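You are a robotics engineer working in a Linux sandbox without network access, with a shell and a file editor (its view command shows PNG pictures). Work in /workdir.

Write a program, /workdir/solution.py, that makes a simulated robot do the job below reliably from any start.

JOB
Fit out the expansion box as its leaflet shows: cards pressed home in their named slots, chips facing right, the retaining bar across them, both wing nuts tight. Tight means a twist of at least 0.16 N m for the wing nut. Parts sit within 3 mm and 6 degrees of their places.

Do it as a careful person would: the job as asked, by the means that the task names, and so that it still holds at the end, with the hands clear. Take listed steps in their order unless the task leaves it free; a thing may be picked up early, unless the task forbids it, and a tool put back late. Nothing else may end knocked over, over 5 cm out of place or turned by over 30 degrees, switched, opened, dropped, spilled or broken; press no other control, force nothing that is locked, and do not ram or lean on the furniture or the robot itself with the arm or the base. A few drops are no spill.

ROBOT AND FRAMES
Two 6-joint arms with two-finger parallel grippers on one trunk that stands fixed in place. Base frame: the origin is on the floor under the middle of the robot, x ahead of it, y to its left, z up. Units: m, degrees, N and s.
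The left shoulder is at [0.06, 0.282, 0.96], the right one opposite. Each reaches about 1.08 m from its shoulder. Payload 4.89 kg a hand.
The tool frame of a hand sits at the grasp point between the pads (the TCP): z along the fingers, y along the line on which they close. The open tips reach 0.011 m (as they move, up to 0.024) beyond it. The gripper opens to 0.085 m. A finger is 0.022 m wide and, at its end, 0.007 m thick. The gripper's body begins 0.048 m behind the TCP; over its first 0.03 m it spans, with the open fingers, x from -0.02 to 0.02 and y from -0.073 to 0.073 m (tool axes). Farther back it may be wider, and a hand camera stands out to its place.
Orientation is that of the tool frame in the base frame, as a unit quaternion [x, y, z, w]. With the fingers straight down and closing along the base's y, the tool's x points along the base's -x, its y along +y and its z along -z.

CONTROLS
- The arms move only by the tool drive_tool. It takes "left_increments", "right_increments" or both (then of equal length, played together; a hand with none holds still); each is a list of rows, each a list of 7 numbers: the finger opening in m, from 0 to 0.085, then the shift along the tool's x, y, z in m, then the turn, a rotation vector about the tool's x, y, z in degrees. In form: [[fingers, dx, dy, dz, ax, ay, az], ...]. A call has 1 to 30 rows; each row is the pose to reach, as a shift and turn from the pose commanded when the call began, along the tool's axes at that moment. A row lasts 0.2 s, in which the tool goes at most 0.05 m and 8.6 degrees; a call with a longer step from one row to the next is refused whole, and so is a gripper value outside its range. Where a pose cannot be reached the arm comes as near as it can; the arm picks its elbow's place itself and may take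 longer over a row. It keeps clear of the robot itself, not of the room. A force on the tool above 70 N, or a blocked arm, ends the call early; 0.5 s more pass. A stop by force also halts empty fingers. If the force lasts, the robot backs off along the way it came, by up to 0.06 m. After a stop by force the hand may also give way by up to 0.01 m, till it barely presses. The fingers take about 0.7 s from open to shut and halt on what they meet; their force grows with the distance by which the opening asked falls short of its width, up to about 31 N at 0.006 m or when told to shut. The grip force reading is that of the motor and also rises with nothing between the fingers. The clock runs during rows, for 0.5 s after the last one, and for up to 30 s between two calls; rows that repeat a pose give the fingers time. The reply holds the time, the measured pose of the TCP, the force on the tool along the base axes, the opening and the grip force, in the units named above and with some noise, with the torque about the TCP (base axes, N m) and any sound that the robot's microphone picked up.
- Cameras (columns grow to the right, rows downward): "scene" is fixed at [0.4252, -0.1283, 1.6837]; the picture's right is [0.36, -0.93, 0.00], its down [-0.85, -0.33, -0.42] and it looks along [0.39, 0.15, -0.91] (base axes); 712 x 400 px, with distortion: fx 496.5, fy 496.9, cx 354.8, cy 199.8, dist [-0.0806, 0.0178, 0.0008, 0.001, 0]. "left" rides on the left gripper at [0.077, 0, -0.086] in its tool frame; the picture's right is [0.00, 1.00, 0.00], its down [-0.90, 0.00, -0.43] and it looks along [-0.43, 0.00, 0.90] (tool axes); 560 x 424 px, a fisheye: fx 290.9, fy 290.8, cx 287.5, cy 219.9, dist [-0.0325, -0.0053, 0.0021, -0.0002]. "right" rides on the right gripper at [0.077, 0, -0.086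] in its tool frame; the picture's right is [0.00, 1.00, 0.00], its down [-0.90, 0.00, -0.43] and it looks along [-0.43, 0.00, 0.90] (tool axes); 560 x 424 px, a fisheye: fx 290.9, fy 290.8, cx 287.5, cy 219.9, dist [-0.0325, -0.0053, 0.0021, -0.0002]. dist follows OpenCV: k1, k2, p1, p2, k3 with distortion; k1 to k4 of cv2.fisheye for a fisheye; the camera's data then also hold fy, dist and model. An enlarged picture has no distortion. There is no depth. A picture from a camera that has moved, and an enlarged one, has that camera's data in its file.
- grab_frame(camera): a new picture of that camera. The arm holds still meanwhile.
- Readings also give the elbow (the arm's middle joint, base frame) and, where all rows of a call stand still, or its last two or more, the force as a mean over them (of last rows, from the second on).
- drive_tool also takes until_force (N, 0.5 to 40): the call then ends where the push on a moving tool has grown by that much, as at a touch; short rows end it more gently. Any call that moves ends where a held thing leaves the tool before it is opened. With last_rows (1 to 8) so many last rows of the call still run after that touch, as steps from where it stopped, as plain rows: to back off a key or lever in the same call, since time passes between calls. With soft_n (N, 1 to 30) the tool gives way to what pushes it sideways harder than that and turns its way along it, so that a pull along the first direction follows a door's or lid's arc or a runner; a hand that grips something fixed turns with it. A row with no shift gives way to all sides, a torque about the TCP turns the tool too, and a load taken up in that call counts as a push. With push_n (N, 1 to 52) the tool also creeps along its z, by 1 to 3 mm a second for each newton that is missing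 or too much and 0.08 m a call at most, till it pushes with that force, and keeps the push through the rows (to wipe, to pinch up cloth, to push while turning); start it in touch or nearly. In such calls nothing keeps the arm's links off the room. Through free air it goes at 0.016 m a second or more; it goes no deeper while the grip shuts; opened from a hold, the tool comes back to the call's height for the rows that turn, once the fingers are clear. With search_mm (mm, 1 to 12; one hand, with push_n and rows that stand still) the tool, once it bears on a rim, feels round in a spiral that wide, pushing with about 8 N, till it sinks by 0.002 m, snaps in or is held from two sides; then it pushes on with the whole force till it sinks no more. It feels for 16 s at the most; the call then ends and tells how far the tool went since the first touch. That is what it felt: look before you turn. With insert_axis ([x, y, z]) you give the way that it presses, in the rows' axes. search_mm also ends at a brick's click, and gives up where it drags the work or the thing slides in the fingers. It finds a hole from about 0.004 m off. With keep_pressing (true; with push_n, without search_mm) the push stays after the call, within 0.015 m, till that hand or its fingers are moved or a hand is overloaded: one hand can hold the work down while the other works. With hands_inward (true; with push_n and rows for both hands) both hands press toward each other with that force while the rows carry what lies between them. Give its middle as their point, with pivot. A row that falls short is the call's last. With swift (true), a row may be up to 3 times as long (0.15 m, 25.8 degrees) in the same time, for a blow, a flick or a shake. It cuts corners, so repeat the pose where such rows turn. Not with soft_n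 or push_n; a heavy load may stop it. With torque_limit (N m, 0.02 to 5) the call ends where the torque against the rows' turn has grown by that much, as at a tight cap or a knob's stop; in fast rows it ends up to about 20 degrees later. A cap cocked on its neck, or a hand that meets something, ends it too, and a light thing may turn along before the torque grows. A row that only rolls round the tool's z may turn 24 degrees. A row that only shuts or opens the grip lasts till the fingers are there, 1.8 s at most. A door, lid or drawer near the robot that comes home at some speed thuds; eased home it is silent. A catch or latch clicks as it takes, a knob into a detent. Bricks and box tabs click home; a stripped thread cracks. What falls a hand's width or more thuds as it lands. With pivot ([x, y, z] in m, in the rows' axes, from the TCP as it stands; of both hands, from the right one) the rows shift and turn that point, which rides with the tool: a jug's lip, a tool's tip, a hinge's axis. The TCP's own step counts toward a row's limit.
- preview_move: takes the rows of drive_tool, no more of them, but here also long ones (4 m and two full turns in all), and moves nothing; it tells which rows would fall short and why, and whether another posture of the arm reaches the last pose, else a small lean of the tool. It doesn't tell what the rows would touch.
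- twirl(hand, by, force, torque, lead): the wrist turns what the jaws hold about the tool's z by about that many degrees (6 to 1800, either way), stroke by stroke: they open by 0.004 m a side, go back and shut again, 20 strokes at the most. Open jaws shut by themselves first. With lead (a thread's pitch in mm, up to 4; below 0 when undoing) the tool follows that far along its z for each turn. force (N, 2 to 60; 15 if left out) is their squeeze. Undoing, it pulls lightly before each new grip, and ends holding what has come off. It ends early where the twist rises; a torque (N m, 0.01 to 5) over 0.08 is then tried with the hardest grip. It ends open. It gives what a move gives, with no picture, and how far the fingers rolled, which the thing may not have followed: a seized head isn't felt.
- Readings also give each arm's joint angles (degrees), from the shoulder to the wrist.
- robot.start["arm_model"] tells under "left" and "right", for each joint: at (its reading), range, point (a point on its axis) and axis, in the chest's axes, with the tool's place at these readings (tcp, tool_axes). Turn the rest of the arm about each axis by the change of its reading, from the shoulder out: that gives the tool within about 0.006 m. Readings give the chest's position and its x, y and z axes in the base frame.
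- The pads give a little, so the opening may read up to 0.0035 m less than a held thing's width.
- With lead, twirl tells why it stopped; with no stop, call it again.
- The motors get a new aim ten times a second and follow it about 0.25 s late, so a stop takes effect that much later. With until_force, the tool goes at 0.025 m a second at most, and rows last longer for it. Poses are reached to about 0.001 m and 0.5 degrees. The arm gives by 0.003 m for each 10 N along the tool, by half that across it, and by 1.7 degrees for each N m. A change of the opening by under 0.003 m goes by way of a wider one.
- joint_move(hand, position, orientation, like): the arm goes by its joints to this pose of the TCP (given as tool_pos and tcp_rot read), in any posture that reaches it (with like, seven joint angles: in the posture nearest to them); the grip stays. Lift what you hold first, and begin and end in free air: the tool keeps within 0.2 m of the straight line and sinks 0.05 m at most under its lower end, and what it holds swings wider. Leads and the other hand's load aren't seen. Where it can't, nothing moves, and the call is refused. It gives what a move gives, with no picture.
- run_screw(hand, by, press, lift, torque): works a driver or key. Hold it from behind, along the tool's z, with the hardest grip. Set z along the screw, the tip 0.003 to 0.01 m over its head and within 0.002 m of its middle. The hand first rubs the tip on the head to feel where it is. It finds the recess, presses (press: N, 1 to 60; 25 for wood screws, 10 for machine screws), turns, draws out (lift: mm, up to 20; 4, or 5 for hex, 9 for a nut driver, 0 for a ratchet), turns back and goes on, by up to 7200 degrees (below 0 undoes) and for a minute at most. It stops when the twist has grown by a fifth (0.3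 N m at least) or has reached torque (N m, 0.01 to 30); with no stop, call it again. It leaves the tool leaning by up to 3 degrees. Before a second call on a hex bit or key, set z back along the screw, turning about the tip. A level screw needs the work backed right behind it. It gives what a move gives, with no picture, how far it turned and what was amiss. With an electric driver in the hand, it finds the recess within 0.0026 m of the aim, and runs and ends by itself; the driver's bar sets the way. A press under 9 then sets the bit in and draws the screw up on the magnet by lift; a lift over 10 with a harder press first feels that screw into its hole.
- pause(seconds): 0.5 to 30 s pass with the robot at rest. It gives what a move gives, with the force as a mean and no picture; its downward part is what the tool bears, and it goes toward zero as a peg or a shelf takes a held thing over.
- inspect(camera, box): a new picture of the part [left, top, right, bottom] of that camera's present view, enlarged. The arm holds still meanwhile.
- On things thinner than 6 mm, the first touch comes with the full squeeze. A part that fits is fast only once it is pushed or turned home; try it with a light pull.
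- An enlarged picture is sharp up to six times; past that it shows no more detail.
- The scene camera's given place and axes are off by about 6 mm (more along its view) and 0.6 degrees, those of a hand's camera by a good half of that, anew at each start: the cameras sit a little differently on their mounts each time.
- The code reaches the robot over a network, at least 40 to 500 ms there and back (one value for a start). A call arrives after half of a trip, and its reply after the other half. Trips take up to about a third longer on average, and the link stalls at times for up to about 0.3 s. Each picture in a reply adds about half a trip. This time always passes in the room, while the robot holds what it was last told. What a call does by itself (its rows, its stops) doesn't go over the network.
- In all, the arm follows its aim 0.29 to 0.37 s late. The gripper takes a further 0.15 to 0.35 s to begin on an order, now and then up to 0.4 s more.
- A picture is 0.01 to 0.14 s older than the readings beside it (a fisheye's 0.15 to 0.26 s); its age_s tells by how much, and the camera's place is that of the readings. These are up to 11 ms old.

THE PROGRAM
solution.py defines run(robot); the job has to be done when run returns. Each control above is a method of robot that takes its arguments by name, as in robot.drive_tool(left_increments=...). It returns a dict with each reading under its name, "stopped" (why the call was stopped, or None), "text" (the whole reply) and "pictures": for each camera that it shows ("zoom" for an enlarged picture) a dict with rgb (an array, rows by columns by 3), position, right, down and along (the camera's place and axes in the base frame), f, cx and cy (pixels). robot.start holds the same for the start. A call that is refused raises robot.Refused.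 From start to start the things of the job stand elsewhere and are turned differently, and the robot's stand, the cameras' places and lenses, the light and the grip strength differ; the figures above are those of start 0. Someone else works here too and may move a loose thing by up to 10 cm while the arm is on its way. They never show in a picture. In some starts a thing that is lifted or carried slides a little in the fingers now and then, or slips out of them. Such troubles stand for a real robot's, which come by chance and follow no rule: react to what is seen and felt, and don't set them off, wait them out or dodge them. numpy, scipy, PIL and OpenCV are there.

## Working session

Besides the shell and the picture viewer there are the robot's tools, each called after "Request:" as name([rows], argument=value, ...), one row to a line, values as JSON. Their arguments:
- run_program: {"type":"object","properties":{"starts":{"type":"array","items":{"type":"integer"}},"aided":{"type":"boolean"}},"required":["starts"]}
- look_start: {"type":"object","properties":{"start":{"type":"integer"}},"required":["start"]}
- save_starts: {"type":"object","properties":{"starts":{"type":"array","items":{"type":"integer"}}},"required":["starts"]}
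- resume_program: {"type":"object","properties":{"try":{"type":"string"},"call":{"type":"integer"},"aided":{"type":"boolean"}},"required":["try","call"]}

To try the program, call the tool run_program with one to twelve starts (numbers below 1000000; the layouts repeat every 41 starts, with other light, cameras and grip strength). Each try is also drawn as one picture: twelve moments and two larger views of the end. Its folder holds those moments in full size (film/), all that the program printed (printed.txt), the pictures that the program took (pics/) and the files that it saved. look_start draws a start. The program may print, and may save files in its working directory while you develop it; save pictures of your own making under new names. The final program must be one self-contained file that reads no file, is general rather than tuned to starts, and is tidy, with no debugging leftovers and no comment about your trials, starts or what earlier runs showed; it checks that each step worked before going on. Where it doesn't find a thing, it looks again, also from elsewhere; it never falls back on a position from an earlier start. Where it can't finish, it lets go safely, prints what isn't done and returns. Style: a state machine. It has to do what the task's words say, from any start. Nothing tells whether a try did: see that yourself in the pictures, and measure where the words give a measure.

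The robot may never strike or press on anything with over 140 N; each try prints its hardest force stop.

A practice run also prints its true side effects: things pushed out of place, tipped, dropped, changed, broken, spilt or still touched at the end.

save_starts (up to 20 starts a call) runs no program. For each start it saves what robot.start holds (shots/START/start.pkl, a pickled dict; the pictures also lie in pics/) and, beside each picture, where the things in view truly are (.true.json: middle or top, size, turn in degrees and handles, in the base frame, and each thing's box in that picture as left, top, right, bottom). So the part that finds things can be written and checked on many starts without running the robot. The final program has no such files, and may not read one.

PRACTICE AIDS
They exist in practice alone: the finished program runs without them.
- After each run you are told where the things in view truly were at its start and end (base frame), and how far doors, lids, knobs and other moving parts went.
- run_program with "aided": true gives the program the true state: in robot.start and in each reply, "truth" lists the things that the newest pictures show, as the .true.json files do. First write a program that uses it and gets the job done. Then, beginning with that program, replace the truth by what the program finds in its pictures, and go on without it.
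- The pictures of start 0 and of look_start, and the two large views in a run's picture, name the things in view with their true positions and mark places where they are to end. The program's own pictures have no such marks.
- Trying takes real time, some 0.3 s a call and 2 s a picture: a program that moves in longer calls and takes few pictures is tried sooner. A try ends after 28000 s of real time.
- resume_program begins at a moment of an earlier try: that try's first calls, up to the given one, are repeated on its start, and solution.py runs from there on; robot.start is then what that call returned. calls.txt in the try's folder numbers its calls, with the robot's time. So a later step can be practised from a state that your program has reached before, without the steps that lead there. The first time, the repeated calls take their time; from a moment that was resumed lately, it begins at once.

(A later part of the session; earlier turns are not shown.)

```bash
cd /workdir/dev; cat src/d_arm.py src/g_moves.py
```

```text
# ------------------------------------------------------------------------------- arm and camera

class Trouble(Exception):
    """A step did not work out; the state machine looks again and repeats it."""


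class Arm:
    """One arm with its gripper and camera. aim is the pose last commanded, tool the one measured."""

    def __init__(self, robot, name):
        self.robot, self.name, self.side = robot, name, SIDES[name]
        self.shoulder = SHOULDER * (1, -self.side, 1)
        self.partner = None     # the other arm
        self.lens = robot.start["pictures"][name]
        self.mount, self.balance, self.calibrated = CAMERA_MOUNT, np.float32([0.9, 0.96, 1.16]), False
        self.heard = ""
        self.note(robot.start)
        self.aim, self.opening, self.still = self.tool, min(self.width, WIDE_OPEN), True
        self.trail = []         # the way back, after a move that was barred
        self.load = None        # the part in the fingers
        self.grasp = None       # how it was taken
        self.held = None        # its pose in the tool's frame
        self.slipped = False    # there was a sign that it has left the fingers

    def note(self, reply):
        self.tool = pose(reply[f"{self.name}_tool_pos"])
        self.tool[:3, :3] = Rotation.from_quat(reply[f"{self.name}_tcp_rot"]).as_matrix()
        self.width = reply[f"{self.name}_grip_width"]
        self.force = np.array(reply.get(f"{self.name}_mean force", reply[f"{self.name}_contact_force"]))
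        self.moment = np.array(reply[f"{self.name}_moment"])
        self.heard += " ".join(line for line in reply["text"].splitlines() if line.startswith("heard"))

    def posture(self, tool):
        return posture(self.side, tool)

    def cargo(self):
        """Points on what the hand holds, in the tool's frame."""
        return put(self.held, self.load.shape.points) if self.load else NO_POINTS

    def hold(self):
        """The grasp as it has turned out."""
        return replace(self.grasp, tool=inv(self.held))

    def has_lost_hold(self):
        """Shut fingers are enough to tell, unless they held a mere board."""
        return self.width < 0.001 and (self.slipped or self.grasp.width > 0.007)

    def drive(self, tools, **options):
        """Runs through poses, one to a row. Returns whether a touch or a twist ended it early."""
        while tools:
            steps = [inv(self.aim) @ tool for tool in tools[:30]]
            steps = list(itertools.takewhile(lambda step: norm(turn_of(step)) < 170, steps))
            rows = [[float(v) for v in (self.opening, *step[:3, 3], *turn_of(step))] for step in steps]
            reply = self.robot.drive_tool(**{f"{self.name}_increments": rows}, **options)
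            self.note(reply)
            way, tools = [self.aim, *tools[:len(rows)]], tools[len(rows):]
            self.aim, self.still = way[-1], False
            miss = inv(self.aim) @ self.tool
            short = "short by" in reply["text"] and (norm(miss[:3, 3]) > 0.004 or norm(turn_of(miss)) > 2.5)
            if reply["stopped"] or short:
                self.aim = self.tool
            self.slipped = "held thing left" in str(reply["stopped"])
            if self.load and (self.slipped or self.has_lost_hold()):
                raise Trouble(f"the {self.load.name} slipped out of the {self.name} hand")
            if reply["stopped"] and options:
                return True
            if reply["stopped"] or short:
                self.trail = way[np.argmin([norm(tool - self.tool) for tool in way])::-1][:4]
                raise Trouble(f"the {self.name} arm: {reply['stopped'] or 'a move fell short'}")
        return False

    def move(self, *goals, step=0.04, rest=2, **options):
        """Goes straight from pose to pose, then stands still for some rows."""
        tools = [self.aim]
        for goal in goals:
            start = tools[-1]
            change = inv(start) @ goal
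            count = int(np.ceil(max(norm(change[:3, 3]) / step, norm(turn_of(change)) / 8) - 1e-6))
            tools += [between(start, goal, (k + 1) / count) for k in range(count)]
        return self.drive(tools[1:] + [goals[-1]] * rest, **options)

    def back_off(self):
        trail, self.trail = self.trail, []
        if trail:
            self.move(*trail, step=0.02)

    def shift(self, shift, **options):
        return self.move(shifted(self.aim, shift), **options)

    def feel(self, shift, force=4.0, step=0.004):
        """Moves by a shift unless something bars the way; a passing jolt does not count."""
        goal = shifted(self.aim, shift)
        for _ in range(5):
            before = self.tool[:3, 3]
            if not self.move(goal, step=step, rest=0, until_force=force):
                return True
            if (self.tool[:3, 3] - before) @ shift < 0.001 * norm(shift):
                break
        return False

    def roll(self, angle, goal=None, **options):
        """Turns about the tool's z, by any angle, and ends at a goal close to that if there is one."""
        angles = np.linspace(0, angle, int(abs(angle) / 18) + 2)[1:]
        tools = [self.aim @ level((0, 0, 0), part) for part in angles]
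        if goal is not None:
            tools += [between(tools[-1], goal, 0.5), goal]
        return self.drive(tools, **options)

    def come_to_rest(self):
        """Waits in free air until the tool stands still."""
        if not self.still:
            for _ in range(4):
                before = self.tool
                self.wait()
                if norm((self.tool - before)[:3, 3]) < 0.0005:
                    break
            self.aim, self.still = self.tool, True

    def settle(self, goal, point):
        """Brings the measured pose to a goal, judged at a point of the tool's frame."""
        for _ in range(4):
            self.come_to_rest()
            error = put(goal, point) - put(self.tool, point)
            if norm(error[:2]) < 0.0004 and abs(error[2]) < 0.001 and norm(turn_of(goal @ inv(self.tool))) < 0.5:
                return
            self.move(goal, rest=1)

    def grip(self, opening):
        self.opening = opening
        self.drive([self.aim])

    def wait(self, seconds=0.5):
        self.note(self.robot.pause(seconds=seconds))

    def whole_view(self):
        self.come_to_rest()
        return View(self, self.robot.grab_frame(camera=self.name)["pictures"][self.name])

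    def view(self, points, margin=0.01):
        """An enlarged picture that takes in the points."""
        self.come_to_rest()
        local = put(inv(self.tool @ self.mount), points)
        pixels = project(self.lens, local)
        size = np.array(self.lens["rgb"].shape[1::-1])
        half = np.ptp(pixels, axis=0).max() / 2 + margin * self.lens["f"] / norm(local, axis=1).min()
        half = np.clip(half, 40, 190)
        middle = np.clip((pixels.min(0) + pixels.max(0)) / 2, half, size - half)
        box = [int(v) for v in (*(middle - half), *(middle + half))]
        return View(self, self.robot.inspect(camera=self.name, box=box)["pictures"]["zoom"])


# -------------------------------------------------------------------------------- getting about

LEAST_SLACK = 0.008


class Workplace:
    """What stands where, and how the arms get about in it."""

    def __init__(self, robot):
        self.arms = [Arm(robot, name) for name in SIDES]
        self.arms[0].partner, self.arms[1].partner = self.arms[::-1]
        self.arm = self.arms[0]         # the one at work; the other is parked
        self.parts = parts_in_order()
        self.part = self.parts[0]       # the one whose turn it is
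        self.box = None
        self.wall = None                # origin on the table's back edge, x to the right along it
        self.backdrop = []              # pose and solids of the leaflet and the wall
        self.stands = []                # pose and solids of the card holder and the bar's rest

    @property
    def table(self):
        return TABLE_HEIGHT if self.box is None else self.box[2, 3]

    def standing(self, but=None):
        """Pose and solids of the box, the stands and the parts that lie somewhere."""
        things = [] if self.box is None else [(self.box, BOX_SOLIDS), *self.stands]
        for part in self.parts:
            place = self.box @ part.seat if part.seated else part.pose
            if place is not None and part is not but and all(arm.load is not part for arm in self.arms):
                things.append((place, part.shape.solids))
        return things

    def obstacles(self, but=None):
        return np.vstack([put(place, shell(solids)) for place, solids in [*self.standing(but), (self.box, TUB_SOLIDS)]])

    def room(self, arm, tool, opening, cargo=NO_POINTS):
        """How far hand, cargo (points in the tool's frame), wrist and forearm are from the leaflet and the wall."""
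        return min(gap_to(self.backdrop, put(tool, np.vstack([hand_points(opening), cargo])), 0.05),
                   gap_to(self.backdrop, arm.posture(tool).links, 0.05 + LINK_RADIUS) - LINK_RADIUS)

    def raised(self, arm, tool, opening, cargo=NO_POINTS):
        """The pose, lifted until wrist, hand and cargo pass over everything low."""
        top = max([place[2, 3] + (solids * place[2, :3]).max(1).sum(1).max() for place, solids in self.standing()],
                  default=self.table + 0.3)
        top += 0.012 + 0.01 * bool(len(cargo)) + 0.03 * any(part.lost is not None for part in self.parts)
        lowest = min(put(tool, np.vstack([hand_points(opening), cargo]))[:, 2].min(),
                     arm.posture(tool).links[:, 2].min() - LINK_RADIUS)
        return shifted(tool, UP * max(0, top - lowest))

    def within_reach(self, arm, tool, slack=0.03, room=0.035, cargo=NO_POINTS):
        """The pose, moved from or toward the shoulder until the arm can take it, clear of the backdrop."""
        step = 0.008 * direction(heading(tool[:3, 3] - arm.shoulder))
        for _ in range(70):
            if not arm.posture(tool).folded:
                break
            tool = shifted(tool, step)
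        for _ in range(70):
            if arm.posture(tool).slack >= slack and self.room(arm, tool, arm.opening, cargo) >= room \
                    or arm.posture(shifted(tool, -step)).folded:
                break
            tool = shifted(tool, -step)
        return tool

    def travel(self, arm, goal, opening=None):
        """Up, across and down to a pose; the wrist turns the way that keeps it within its range."""
        cargo = arm.cargo()
        wide = max(arm.width, opening or 0)
        start, end = self.raised(arm, arm.aim, wide, cargo), self.raised(arm, goal, wide, cargo)
        before, after = arm.posture(start), arm.posture(end)
        yaw = (after.swing - after.roll) - (before.swing - before.roll)
        unwound = turned(end, end[:3, 3], -yaw * UP)
        way = []
        for share in np.linspace(0, 1, int(max(norm(end[:3, 3] - start[:3, 3]) / 0.035, abs(yaw) / 7.5)) + 2):
            tool = between(start, unwound, share)
            tool = self.raised(arm, turned(tool, tool[:3, 3], share * yaw * UP), wide, cargo)
            way.append(self.within_reach(arm, tool, cargo=cargo))
        start, end = (self.within_reach(arm, tool, LEAST_SLACK / 2, 0) for tool in (start, end))
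        if opening is not None:
            if norm(start - arm.aim) > 0.005:
                arm.move(start, rest=0)
            arm.opening = opening
        arm.move(start, *way, end, goal)

    def park(self, arm):
        """Out of the other arm's way, with the camera on the box."""
        middle = np.array([1.0, 0, 0]) if self.box is None else self.box[:3, 3]
        points = [arm.shoulder + 0.44 * direction(swing * arm.side) + 0.16 * UP for swing in range(0, 121, 15)]
        point = next(point for point in points if norm((point - middle)[:2]) > 0.42
                     and arm.side * (heading(point) - heading(middle)) > 25)
        place = tool_pose(point, heading(middle - point), 25)
        if norm(place - arm.aim) > 0.03:
            self.travel(arm, place, None if arm.load else WIDE_OPEN)

    def use(self, arm):
        if arm is not self.arm:
            self.park(self.arm)
            self.arm = arm
        return arm

    def nearest_arm(self, point):
        return min(self.arms, key=lambda arm: norm(point - arm.shoulder) - 0.12 * (arm is self.arm))

    def look_at(self, arm, point, away, turn=0.0, lean=0, aside=0.0):
        """Aims a hand's camera at a point from so far away, as nearly as reach and room allow."""
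        yaw = heading(point - arm.shoulder) + turn
        for lean in range(lean, lean - 45, -4):
            back = np.radians(lean + 18)
            eye = point + away * (np.cos(back) * UP - np.sin(back) * direction(yaw)) + aside * direction(yaw + 90)
            tool = tool_pose(eye, yaw, lean) @ pose(-CAMERA_MOUNT[:3, 3])
            if not arm.posture(tool).folded and (eye - arm.shoulder) @ direction(yaw) > 0.25:
                break
        self.travel(arm, self.within_reach(arm, self.raised(arm, tool, WIDE_OPEN, arm.cargo())),
                    None if arm.load else WIDE_OPEN)
```

```bash
cd /workdir/dev; cat src/i_plans.py
```

```text
# ------------------------------------------------------------------------------ choosing grasps

APPROACH = 0.05         # the last stretch to a part, which the fingers go along their own axis
STRADDLE = 0.015        # opening with which the pads clear a nut's hub and push its wings
AROUND = 0.044          # opening with which they pass round the wings
STROKE = 104.0          # how far the wrist turns to each side of its middle


def backed(tool, way):
    return tool @ pose((0, 0, -way))


def hand_gap(giver, taker):
    """How far apart two hands keep on one part while the one grasp comes and the other goes."""
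    if not 45 < tilt(inv(giver.tool) @ taker.tool) < 155:
        return -1.0
    hand = np.vstack([hand_points(giver.width), hand_points(giver.opening)])
    other, gap = [*hand_solids(taker.width), *hand_solids(taker.opening)], 0.018
    for going, coming in ((0, 0), (0, 0.025), (0.025, 0)):
        if gap > 0:
            gap = distance(put(inv(backed(taker.tool, coming)) @ backed(giver.tool, going), hand), other, gap)
    return gap


def clearance(tool, links, opening, points):
    """The least distance from the hand, the wrist and the forearm to any of the points, up to 0.01."""
    local = put(inv(tool), points)
    near = (np.abs(local[:, 1]) < 0.085) & (np.abs(local[:, 0] - 0.024) < 0.086) & (local[:, 2] < 0.035)
    links = links[links[:, 2] < points[:, 2].max(initial=0) + LINK_RADIUS + 0.01]
    return min([distance(local[near], hand_solids(opening), 0.01)]
               + [norm(points - link, axis=1).min() - LINK_RADIUS for link in links])


class Planner(Lookout):
    """Weighs the ways to take a part up, to pass it from hand to hand and to set it in."""

    def ease(self, arm, tools, opening, low):
        """Up to 1.4: how well an arm stands at all these poses, clear of low points; -inf if it cannot."""
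        postures = [arm.posture(tool) for tool in tools]
        slack, roll = min(p.slack for p in postures), max(abs(p.roll) for p in postures)
        if slack < LEAST_SLACK or roll > ROLL_RANGE or any(p.folded or p.cramped for p in postures):
            return -np.inf
        room = gap = np.inf
        for tool, p in zip(tools, postures):
            lowest = min(put(tool, hand_points(opening))[:, 2].min() + 0.002, p.links[:, 2].min() - LINK_RADIUS - 0.02)
            room = min(room, self.room(arm, tool, opening))
            gap = min(gap, lowest - self.table, clearance(tool, p.links, opening, low))
            if room < 0.003 or gap < 0.0005:
                return -np.inf
        return (min(slack / 0.04, 1) * 0.6 + min(room / 0.05, 1) * 0.4 + min(gap / 0.004, 1) * 0.4
                - max(0.012 - room, 0) * 80 - roll / 1000)

    def best_seat(self, arm, part, grasp, low):
        """The ease and the pose of the best way to set in a part that is held so."""
        shape, held, best = part.shape, inv(grasp.tool), (-np.inf, None)
        for yaw in shape.turns if grasp.firm else ():
            seat = self.box @ part.seat @ level((0, 0, 0), yaw)
            tools = [seat @ level(UP * shape.release, turn) @ grasp.tool for turn in shape.sweep]
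            if best[0] < 1.3 and np.ptp([arm.posture(tool).roll for tool in tools]) < 180:
                above = self.raised(arm, tools[0], grasp.width, put(held, shape.points))
                best = max(best, (self.ease(arm, [*tools, above], grasp.width + 0.006, low), seat),
                           key=RANK)
        return best

    def choose_grasp(self, part, place):
        """Score, arm and grasp that serve best at both ends, or else for taking the part up from a place."""
        shape, low, best = part.shape, self.obstacles(but=part), (-np.inf, None, None)
        around = np.vstack([low, put(place, shell(shape.solids))])

        def options():
            yield from shape.grasps
            if best[0] < -1.6:
                yield from nut_pinches(place) if shape is NUT else shape.makeshifts

        for grasp in options():
            tool = place @ grasp.tool
            lean = 180 - tilt(tool)
            if lean > 65 or 1.4 - grasp.cost - lean / 40 - 3 * (not grasp.firm) <= best[0]:
                continue
            start = backed(tool, APPROACH)
            for arm in self.arms:
                cost = part.cost(grasp) + lean / 40 + 0.15 * (arm is not self.arm)
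                ease = self.ease(arm, [tool, backed(tool, 0.02), shifted(tool, UP * shape.lift)], grasp.opening, low)
                if ease - cost > best[0]:
                    ease = min(ease, self.ease(arm, [start, shifted(start, UP * 0.03)], grasp.opening, around))
                if ease - cost > best[0]:
                    score = max(min(ease, self.best_seat(arm, part, grasp, low)[0]), ease - 3) - cost
                    best = max(best, (score, arm, grasp), key=RANK)
        return best

    def inland(self, points):
        """How far points lie within the ring of the things on the table, and so surely on it."""
        known = np.vstack([self.obstacles(but=self.part), self.backdrop[0][0][:3, 3],
                           *(part.origin[:3, 3] for part in self.parts if part.origin is not None)])
        hull = cv2.convexHull(np.float32(known[:, :2]))
        return np.array([cv2.pointPolygonTest(hull, tuple(point[:2]), True) for point in points])

    def free_spots(self, low):
        """Points of the table that lie among the things on it, but not close to any."""
        grid = put(self.box, [(x, y, 0) for x, y in itertools.product(np.arange(-0.4, 0.41, 0.03), repeat=2)])
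        return [point for point in grid[self.inland(grid) > 0]
                if norm(low[:, :2] - point[:2], axis=1).min() > 0.04 and gap_to(self.backdrop, [point], 1) > 0.05]

    def shoves(self, part):
        """Ways to push a part into free space: how promising it is, where a finger tip is to meet the part,
        by what shift it goes on, and the pose in which that should leave the part."""
        shape, things = part.shape, [*self.standing(part), (self.box, TUB_SOLIDS), *self.backdrop]
        skin, middle = shell(shape.solids, 0.003), put(part.pose, shape.middle)
        body, least = put(part.pose, skin), min(gap_to(things, put(part.pose, skin) + UP * 0.002, 0) - 0.0008, -0.001)
        for yaw, aside in itertools.product(range(0, 360, 30), (0, 0.4, -0.4, 0.8, -0.8) if shape is not NUT else (0,)):
            along, across, _ = put(inv(level(middle, yaw)), body).T
            lane = body[np.argsort(along)][np.abs(across[np.argsort(along)] - aside * across.max()) < 0.006]
            for top in {lane[0, 2], lane[:, 2].max()}:
                height = max(top - 0.0045, self.table + 0.0008)
                tip = np.r_[lane[np.argmax(lane[:, 2] > height + 0.001), :2], height]
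                lever = (middle - tip) * (1, 1, 0)
                for way in (0.012, 0.025, 0.04, 0.06):
                    shift = way * direction(yaw)
                    turn = np.degrees(np.cross(shift, lever) / (0.3 * shape.radius ** 2 + lever @ lever)) * (shape is not NUT)
                    after = shifted(turned(part.pose, tip, turn), shift)
                    if gap_to(things, put(after, skin) + UP * 0.002, 0) < least:
                        break
                    yield gap_to(things, put(after, shape.middle)[None] + UP * 0.03, 0.1) + way / 4, tip, shift, after

    def choose_shove(self, part):
        """Arm, first pose and shift of a push after which a part is likely to be grasped; None if there is none."""
        low, options = self.obstacles(but=part), []
        around = np.vstack([low, put(part.pose, shell(part.shape.solids, 0.003))])
        shoves = sorted(self.shoves(part), key=RANK, reverse=True)
        inland = self.inland([put(place, part.shape.middle) for place in (part.pose, *(s[3] for s in shoves))])
        for promise, tip, shift, after in itertools.compress(shoves, inland[1:] > min(inland[0], 0) - 0.02):
            if len(options) < 40 and all(norm(after - other[4]) > 0.015 for other in options):
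                for lean, arm, roll in itertools.product((0, 20, 40), self.arms, (0, 90, -90, 180)):
                    tool = tool_pose(tip, heading(tip - arm.shoulder), lean, tip_depth(0)) @ level((0, 0, 0), roll)
                    tool = shifted(tool, UP * (tip[2] - put(tool, hand_points(0))[:, 2].min()))
                    start, end = shifted(tool, -0.017 * shift / norm(shift)), shifted(tool, shift - 0.009 * shift / norm(shift))
                    if self.ease(arm, [start, shifted(start, UP * 0.02), shifted(start, UP * 0.05)], 0, around) > 0 \
                            and self.ease(arm, [tool, between(tool, end, 0.5), end, shifted(end, UP * 0.03)], 0, low) > 0:
                        tried = sum(max(shift @ other / norm(shift), 0) ** 2 for other in part.shoved)
                        score = max(self.choose_grasp(part, after)[0], 20 * promise - 12) - 3 * tried
                        options.append((score, arm, start, (end - start)[:3, 3], after))
                        break
        return max(options, key=RANK)[1:] if options else None

    def choose_spot(self, arm):
        """A pose in which to put a nut down for a better grasp, as nearly upright as the hand allows."""
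        low, best = self.obstacles(), (-np.inf, None)
        outline = np.vstack([NUT_MODEL.edges[:, 0], put(inv(arm.held), hand_points(arm.grasp.opening))])
        spots = sorted(self.free_spots(low), key=lambda point: norm(point - self.box[:3, 3]))
        for lean, roll, yaw in itertools.product(range(0, 65, 4), (0, 180), range(0, 360, 30)):
            stance = tool_pose((0, 0, 0), yaw, lean) @ level((0, 0, 0), roll) @ arm.held
            heights, slant = put(stance, outline)[:, 2], tilt(stance)
            fall = heights[:len(NUT_MODEL.edges)].min() - heights.min()
            for point in spots if fall < 0.006 else ():
                cost = slant / 45 + 2 * (slant > 35) + lean / 60 + 150 * fall + 2 * norm(point - self.box[:3, 3])
                if 1.4 - cost > best[0]:
                    place = shifted(stance, point - UP * heights.min())
                    tool = place @ inv(arm.held)
                    ease = self.ease(arm, [tool, shifted(tool, UP * 0.04)], arm.grasp.opening, low)
                    best = max(best, (ease - cost, place), key=RANK)
        if best[1] is None:
            raise Trouble(f"there is no spot to put the {arm.load.name} down")
        return best[1]

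    def choose_meeting(self, giver):
        """Where to hold a part out, and the grasp with which the other hand is to take it: one with which
        that hand can set it in, or else one that leaves room for such a grasp by the giver."""
        part, low, giving = giver.load, self.obstacles(), giver.hold()

        @cache
        def final(arm, grasp):
            return self.best_seat(arm, part, grasp, low)[0] > -np.inf

        gaps = {grasp: hand_gap(giving, grasp) for grasp in part.shape.grasps + part.shape.makeshifts[:500]}
        options = sorted((grasp for grasp in gaps if gaps[grasp] > 0.004), key=lambda grasp: (
            part.cost(grasp) - gaps[grasp] / 0.012 + abs(tilt(inv(giving.tool) @ grasp.tool) - 90) / 90))
        at_once = (grasp for grasp in options if final(giver.partner, grasp))
        and_back = (grasp for grasp in options if any(
            final(giver, last) and hand_gap(grasp, last) > 0.004 for last in part.shape.grasps))
        for grasp in itertools.chain(at_once, and_back):
            place = self.meeting_place(giver, giving, grasp, low)
            if place is not None:
                return place, grasp
        raise Trouble(f"the hands cannot pass the {part.name}")

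    def meeting_place(self, giver, giving, taking, low):
        """The best pose for a part between both hands: low, over the box, each hand from its own side."""
        taker, shape = giver.partner, giver.load.shape
        up, left = -giving.tool[:3, 2] - taking.tool[:3, 2], giver.side * (taking.tool - giving.tool)[:3, 2]
        frame = pose(shape.middle)
        frame[:3, :3] = np.transpose([axis / norm(axis) for axis in (np.cross(left, up), left, up)])
        best = (-np.inf, None)
        for share, lean, turn, roll in itertools.product((0, 0.3, 0.6, 1), (0, 25, 50), (0, 25, -25), (0, 25, -25)):
            cost = share + (lean + abs(turn) + abs(roll)) / 150
            if 1.4 - cost <= best[0]:
                continue
            point = self.box[:3, 3] + share * ((0.55, 0, self.table) - self.box[:3, 3])
            place = level(point, heading(point) + turn) @ pose(turn=(roll, -lean, 0)) @ inv(frame)
            for arm, grasp in ((giver, giving), (taker, taking)):
                place = self.raised(arm, place @ grasp.tool, grasp.opening, put(inv(grasp.tool), shape.points))
                place = place @ inv(grasp.tool)
            place = shifted(place, UP * 0.02)
            tools = place @ giving.tool, place @ taking.tool
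            links = giver.posture(tools[0]).links, taker.posture(tools[1]).links
            if norm(links[0][:, None] - links[1], axis=2).min() > 2 * LINK_RADIUS + 0.04:
                ease = min(self.ease(arm, [tool, backed(tool, 2 * APPROACH)], WIDE_OPEN, low)
                           for arm, tool in zip((giver, taker), tools))
                best = max(best, (ease - cost, place), key=RANK)
        return best[1]

    def spinners(self, arm, point):
        """(ease, arm, pose) of ways to set the tool on a stud, leaning only if reach asks for it."""
        options = []
        for lean in (0, 3, 6, 9):
            tool = tool_pose(point + UP * 0.015 * np.radians(lean), heading(point - arm.shoulder), lean,
                             tip_depth(STRADDLE))
            for turn in (0, 45, -45):
                middle = tool @ level((0, 0, 0), turn - arm.posture(tool).roll)
                tools = [shifted(middle, UP * 0.02) @ level((0, 0, 0), roll)
                         for roll in np.linspace(-STROKE, STROKE, 7)]
                ease = self.ease(arm, tools, AROUND, NO_POINTS)
                if ease > -np.inf:
                    options.append((ease - lean / 30 + 0.15 * (arm is self.arm), arm, middle))
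        return options
```

```bash
cd /workdir/dev; cat src/j_job.py
```

```text
# -------------------------------------------------------------------------------------- the job

TIGHT = 0.24            # N m, measured at rest; the job asks for 0.16
WING_PLAY = 28.0        # how far the wings lag behind the fingers that push them
NUDGES = [(0, 0), (0, 0), (0, 1), (0, -1), (1, 0), (-1, 0)]    # ways to shift the aim after so many misses
IN_PLACE = 0.0028
TRIES = 12


class Job(Planner):
    """The state machine. Each state is a method that returns the next one, or None at the end."""

    def __init__(self, robot):
        super().__init__(robot)
        self.first_views = [View(arm, arm.lens) for arm in self.arms]
        self.tries = 0

    def run(self):
        state = self.find_box
        while state:
            try:
                state = state()
            except Trouble as trouble:
                print(trouble)
                state = self.recover

    def find_box(self):
        sightings = sorted((option for view in self.first_views for option in hunt_box(view)[:1]),
                           key=RANK)
        points = [place[:3, 3] for _, place in sightings] + [0.75 * direction(yaw) for yaw in (0, 40, -40)]
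        self.arm = self.nearest_arm(points[0])
        self.park(self.arm.partner)
        for point in points:
            self.box = self.box_near(np.r_[point[:2], TABLE_HEIGHT + RIM])
            if self.box is not None:
                return self.survey
        raise Trouble("the box is not to be found")

    def survey(self):
        self.park(self.arm.partner)
        views = self.leaflet_views(self.arm, 0.55 - 0.04 * (self.tries % 3))
        self.fence_off(views)
        for arm in (self.arm, self.arm.partner):
            if norm(self.box[:3, 3] - arm.shoulder) < 1.0:
                self.calibrate(arm)
        self.fence_off(views)
        return self.take_stock

    def take_stock(self):
        """Finds all parts before any is moved, so that the hands know what is in their way."""
        for part in self.parts:
            if part.origin is None or part.lost is not None:
                self.find(part)
        return self.find_part

    def find(self, part):
        part.pose = self.search(part)
        if part.pose is None:
            part.lost = self.search_points(part)[0] if part.lost is None else part.lost
            return
        part.lost = None
        if part.origin is None:
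            part.origin = part.pose
            if len(part.shape.stand) and abs(part.pose[2, 3] - self.table - part.shape.rest) < 0.003:
                self.stands.append((part.pose, part.shape.stand))

    def doubt(self, reason):
        """The part is to be looked for anew, and so are the loose parts close to it."""
        point = put(self.part.pose, self.part.shape.middle)
        for other in self.parts:
            if not other.seated and other.pose is not None and norm(put(other.pose, other.shape.middle) - point) < 0.05:
                other.lost = put(other.pose, other.shape.middle)
        self.part.pose = None
        return Trouble(f"the {self.part.name} {reason}")

    def next_part(self):
        self.part.seated, self.part.done, self.tries = True, True, 0
        print(f"the {self.part.name} is in place")
        self.part = next((part for part in self.parts if not part.done), None)
        return self.find_part if self.part else self.finish

    def find_part(self):
        part = self.part
        if part.pose is None:
            self.find(part)
        if part.pose is None:
            self.tries += 2
            raise Trouble(f"the {part.name} is not to be found")
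        return self.next_part if part.shape is not NUT and self.offset() <= IN_PLACE else self.pick

    def take(self, arm, grasp, place):
        """From a little way off, slides the fingers round a part that has this pose, and grips it."""
        part, tool, start = self.part, place @ grasp.tool, arm.aim
        part.failed.append(grasp)
        arm.settle(backed(tool, APPROACH - 0.01), UP * tip_depth(grasp.opening))
        arrived = arm.feel((APPROACH - 0.01) * tool[:3, 2])
        if not arrived and put(inv(tool), arm.tool[:3, 3])[2] > -0.003:
            arm.move(backed(arm.tool, 0.001), rest=1)
            arrived = True
        if arrived:
            arm.grip(0)
        leeway = grasp.width - 0.005 if part.shape is NUT and not grasp.firm else 0.003 if grasp.width > 0.007 else 0.005
        if not arrived or abs(arm.width - grasp.width) > leeway:
            arm.grip(grasp.opening)
            arm.move(backed(arm.aim, APPROACH), start, step=0.015)
            return False
        arm.load, arm.grasp, arm.held, arm.slipped = part, part.failed.pop(), inv(grasp.tool), False
        return True

    def pick(self):
        part = self.part
        _, arm, grasp = self.choose_grasp(part, part.pose)
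        if grasp is None:
            return self.shove
        self.travel(self.calibrate(arm), backed(part.pose @ grasp.tool, APPROACH), grasp.opening)
        seen = self.measure(arm, part, part.pose, sliding(part.pose, 0.0035, 6 if part.shape is NUT else 2))
        if seen is None:
            raise self.doubt("is not where it was")
        if not self.take(arm, grasp, seen):
            raise self.doubt("was not gripped")
        part.pose = seen
        if part.shape is CARD and grasp.firm and self.offset() < 0.015 and part.misses % 3:
            return self.press_card
        if part.shape is NUT and grasp.firm and self.offset() < 0.015:
            return self.try_thread
        arm.shift(UP * 0.024, step=0.008, rest=0)
        arm.shift(UP * (part.shape.lift - 0.024), step=0.025, rest=0)
        return self.carry

    def shove(self):
        """Pushes a part that no hand can grasp a little way with the shut fingers."""
        part, choice = self.part, self.choose_shove(self.part)
        if choice is None:
            self.tries += 2
            raise self.doubt("lies where no hand can get at it")
        arm, start, shift, after = choice
        part.shoved.append(shift / norm(shift))
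        self.travel(self.calibrate(arm), shifted(start, UP * 0.02), 0)
        arm.settle(shifted(start, UP * 0.02), UP * tip_depth(0))
        if not arm.feel(-UP * 0.02, force=2.5, step=0.002):
            arm.move(shifted(arm.tool, UP * 0.0005))
        if arm.tool[2, 3] < start[2, 3] + 0.003:
            arm.feel(shift)
            arm.shift(-0.004 * part.shoved[-1])
            part.pose = after
        arm.shift(UP * 0.04, step=0.015)
        raise self.doubt("had to be pushed free")

    def put_down(self):
        """Puts a nut on the table to take it anew, for this hand cannot set it on as it holds it."""
        arm, nut = self.arm, self.part
        self.tries += 1
        if self.tries > TRIES:
            return self.give_up
        arm.come_to_rest()
        seen = self.measure(arm, nut, arm.tool @ arm.held, (0.008, 0.004, 0.008, 12, 12, 12))
        if seen is not None:
            arm.held = inv(arm.tool) @ seen
        self.travel(arm, shifted(self.choose_spot(arm) @ inv(arm.held), UP * 0.02))
        arm.feel(-UP * 0.024, force=2.5, step=0.002)
        nut.go_missing(self.let_go(arm))
        return self.find_part

    def hand_over(self):
        """The other hand takes the part, for this one cannot set it in as it holds it."""
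        giver, taker, part = self.arm, self.arm.partner, self.part
        self.tries += 1
        if self.tries > TRIES:
            return self.give_up
        self.park(taker)
        place, grasp = self.choose_meeting(giver)
        self.travel(giver, place @ inv(giver.held))
        self.travel(taker, backed(place @ grasp.tool, 2 * APPROACH), grasp.opening)
        if self.measure_held(giver, [taker.view(put(place, part.shape.points))] if taker.calibrated else []) > 0.005:
            return self.hand_over
        if not self.take(taker, grasp, giver.tool @ giver.held):
            raise Trouble(f"the {taker.name} hand did not get hold of the {part.name}")
        giver.load, self.arm = None, taker
        giver.grip(giver.grasp.opening)
        giver.move(backed(giver.aim, 2 * APPROACH), step=0.015, rest=0)
        self.park(giver)
        return self.carry

    def carry(self):
        """Brings the part to just over its place, measuring both the box and the part as it is held."""
        arm, part = self.arm, self.part
        ease, seat = self.best_seat(arm, part, arm.hold(), self.obstacles())
        if ease == -np.inf:
            return self.put_down if part.shape is NUT else self.hand_over
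        self.park(arm.partner)
        nudge = np.multiply(NUDGES[part.misses % len(NUDGES)], 0.0009)
        seat = pose((*nudge, 0)) @ inv(self.box) @ seat
        over = shifted(self.box @ seat @ inv(arm.held), UP * (part.shape.entry + 0.02))
        self.travel(arm, self.raised(arm, over, arm.width, arm.cargo()))
        if not self.measure_box(arm):
            raise Trouble("the box has moved")
        for _ in range(4):
            steady = self.measure_held(arm) < 0.0012
            tool = shifted(self.box @ seat @ inv(arm.held), UP * (part.shape.entry + 0.005))
            nose = put(arm.held, UP * part.shape.solids[:, 0, 2].min())
            near = norm(put(tool, nose) - put(arm.tool, nose)) < 0.003
            if not near:
                arm.move(shifted(tool, UP * (arm.aim[2, 3] - tool[2, 3])), tool, step=0.015, rest=1)
            arm.settle(tool, nose)
            if near and steady:
                break
        return {CARD: self.press_card, BAR: self.lower_bar, NUT: self.start_nut}[part.shape]

    def height_left(self):
        """How far the held part still is above its place."""
        return (self.arm.tool @ self.arm.held - self.box @ self.part.seat)[2, 3]

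    def missed(self, reason):
        self.part.misses += 1
        return Trouble(f"the {self.part.name} {reason}")

    def let_go(self, arm, extra=0.008):
        arm.load, place = None, arm.tool @ arm.held
        arm.grip(arm.width + extra)
        arm.shift(UP * 0.04, step=0.015)
        return place

    def press_card(self):
        arm, card = self.arm, self.part
        arm.heard = ""
        arm.feel(UP * (0.013 - self.height_left()), force=10)
        if self.height_left() > 0.03:
            raise self.missed("missed its guides")
        for force in (12, 12 + 4 * min(card.misses, 3)):
            arm.shift(-UP * (self.height_left() + 0.012), step=0.003, rest=1, until_force=force)
            if arm.heard:
                break
        card.pose = self.let_go(arm)
        return self.check_seat

    def lower_bar(self):
        arm, bar = self.arm, self.part
        arm.feel(UP * (0.001 - self.height_left()), step=0.003)
        arm.shift(UP * 0.001, rest=1)
        self.measure_held(arm)
        ends = put(arm.tool @ arm.held, [(x, 0, 0) for x in POST_X])[:, 2] - self.table - BAR_HOME
        if ends.max() > BAR.entry - 0.004:
            raise self.missed("missed a stud")
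        bar.pose = self.let_go(arm)
        return self.check_seat

    def offset(self):
        """How far any corner of the part, as last seen, is from where it belongs."""
        part = self.part
        points = corners(part.shape.solids[:2])
        return min(norm(put(part.pose, points) - put(self.box @ part.seat @ level((0, 0, 0), yaw), points), axis=1).max()
                   for yaw in part.shape.turns)

    def check_seat(self):
        seen = self.seen_in_box(self.arm, self.part, 0.008)
        if seen is None:
            self.part.go_missing(self.part.pose)
        else:
            self.part.pose = seen
        if seen is None or self.offset() > IN_PLACE:
            raise self.missed("does not sit in its place")
        return self.next_part

    def start_nut(self):
        """Sets the nut on its stud and turns it onto the thread."""
        arm = self.arm
        arm.shift(-UP * 0.012, step=0.002, rest=0, until_force=2.5)
        arm.shift(-UP * 0.0012, rest=1)
        axis = (arm.tool @ arm.held)[:3, 3]
        arm.move(*(turned(arm.aim, axis, UP * yaw) for yaw in np.linspace(0, NUT.sweep[-1], 13)[1:]))
        return self.try_thread

    def try_thread(self):
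        """Makes sure with a light pull that the nut has taken its thread, and only then lets go."""
        arm, nut = self.arm, self.part
        arm.shift(UP * 0.004, step=0.002, rest=3)
        if arm.force[2] > -1.5:
            raise self.missed("did not take its thread")
        arm.shift(-UP * 0.003, rest=1)
        nut.pose = self.let_go(arm)
        nut.seated = True
        return self.run_nut_down

    def run_nut_down(self):
        """Pushes the wings round, half a turn at a stroke, until the nut bears and then is tight."""
        nut = self.part
        point = put(self.box, nut.seat[:3, 3]) + UP * 0.003
        options = [option for arm in self.arms for option in self.spinners(arm, point)]
        if not options:
            raise Trouble(f"no hand reaches the {nut.name}")
        arm = self.calibrate(max(options, key=RANK)[1])
        self.look_at(arm, point, 0.18)
        self.measure_box(arm)
        point = put(self.box, nut.seat[:3, 3]) + UP * 0.003
        seen = self.measure(arm, nut, level(point, heading(nut.pose[:3, 0])), (0.0015, 0.0015, 0.005, 0, 0, 90))
        if seen is None or norm((seen[:3, 3] - point)[:2]) > 0.003:
            nut.go_missing(nut.pose)
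            raise Trouble(f"the {nut.name} is not on its stud")
        nut.pose = seen
        middle = max(self.spinners(arm, point), key=RANK)[2]
        wings = heading(middle[:3, 0]) - heading(seen[:3, 0])
        roll = (wings + STROKE) % 180 - STROKE
        target = middle @ level((0, 0, 0), roll)
        self.travel(arm, shifted(target, UP * 0.03), AROUND)
        arm.settle(shifted(target, UP * 0.03), UP * tip_depth(STRADDLE))
        if not arm.feel(-UP * 0.03):
            raise Trouble(f"the fingers met the {nut.name}")
        for _ in range(20):
            arm.grip(STRADDLE)
            if arm.width > STRADDLE + 0.004:
                raise Trouble(f"the fingers are askew on the {nut.name}")
            tight = arm.roll(STROKE - roll, torque_limit=0.12) and self.tighten(arm)
            arm.grip(AROUND)
            if tight:
                arm.shift(UP * 0.04)
                return self.next_part
            reached = turn_of(inv(middle) @ arm.aim)[2]
            roll = (reached - WING_PLAY + STROKE + 2) % 180 - STROKE - 2
            arm.roll(roll - reached, middle @ level((0, 0, 0), roll))
        raise Trouble(f"the {nut.name} does not come tight")

    def twist(self, arm):
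        """The twist that the fingers put on the nut, once it has come to rest."""
        readings = []
        for seconds in (1.5, 0.5, 0.5, 0.5, 0.5):
            arm.wait(seconds)
            readings.append(-arm.moment @ arm.tool[:3, 2])
            if np.mean(readings) < TIGHT - 0.04:
                break
        return np.mean(readings)

    def tighten(self, arm):
        """Turns on in small steps while the nut bears. Returns whether it is tight."""
        for attempt in range(12):
            twist = self.twist(arm)
            if twist >= TIGHT:
                print(f"the {self.part.name} is tight at {twist:.2f} N m")
                return True
            step = np.clip((TIGHT - twist) * 80, 4, 12)
            if twist < 0.05 and attempt > 2 or arm.posture(arm.aim).roll + step > ROLL_RANGE:
                break
            arm.drive([arm.aim @ level((0, 0, 0), step * share) for share in (0.25, 0.5, 0.75, 1)])
        return False

    def recover(self):
        self.tries += 1
        if self.tries > TRIES + 6:
            return None
        for arm in self.arms:
            arm.wait()
            if arm.load and arm.has_lost_hold():
                arm.load.go_missing(arm.tool @ arm.held)
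                arm.load = None
                arm.grip(0.02)
            arm.back_off()
        if self.tries > TRIES or self.part is None:
            return self.give_up
        if self.box is None:
            return self.find_box
        if not any(arm.calibrated for arm in self.arms):
            return self.survey
        if self.arm.load:
            return self.carry
        if self.part.seated:
            return self.run_nut_down
        return self.take_stock

    def give_up(self):
        """Puts down what is still in a hand, as near as can be to where it came from."""
        for arm in self.arms:
            if arm.load:
                self.park(arm.partner)
                back = arm.load.origin @ inv(arm.held)
                if not arm.grasp.firm:
                    back[:3, :3] = arm.aim[:3, :3]
                self.travel(arm, self.within_reach(arm, self.raised(arm, back, arm.width, arm.cargo()), LEAST_SLACK, 0.012))
                arm.feel(-UP * (put(arm.aim, arm.cargo())[:, 2].min() - self.table + 0.005))
                self.let_go(arm)
        return self.finish

    def finish(self):
        for arm in self.arms:
            self.park(arm)


def run(robot):
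    job = Job(robot)
    job.run()
    left = [part.name for part in job.parts if not part.done]
    print("not done: " + ", ".join(left) if left else "the expansion box is fitted out")
```

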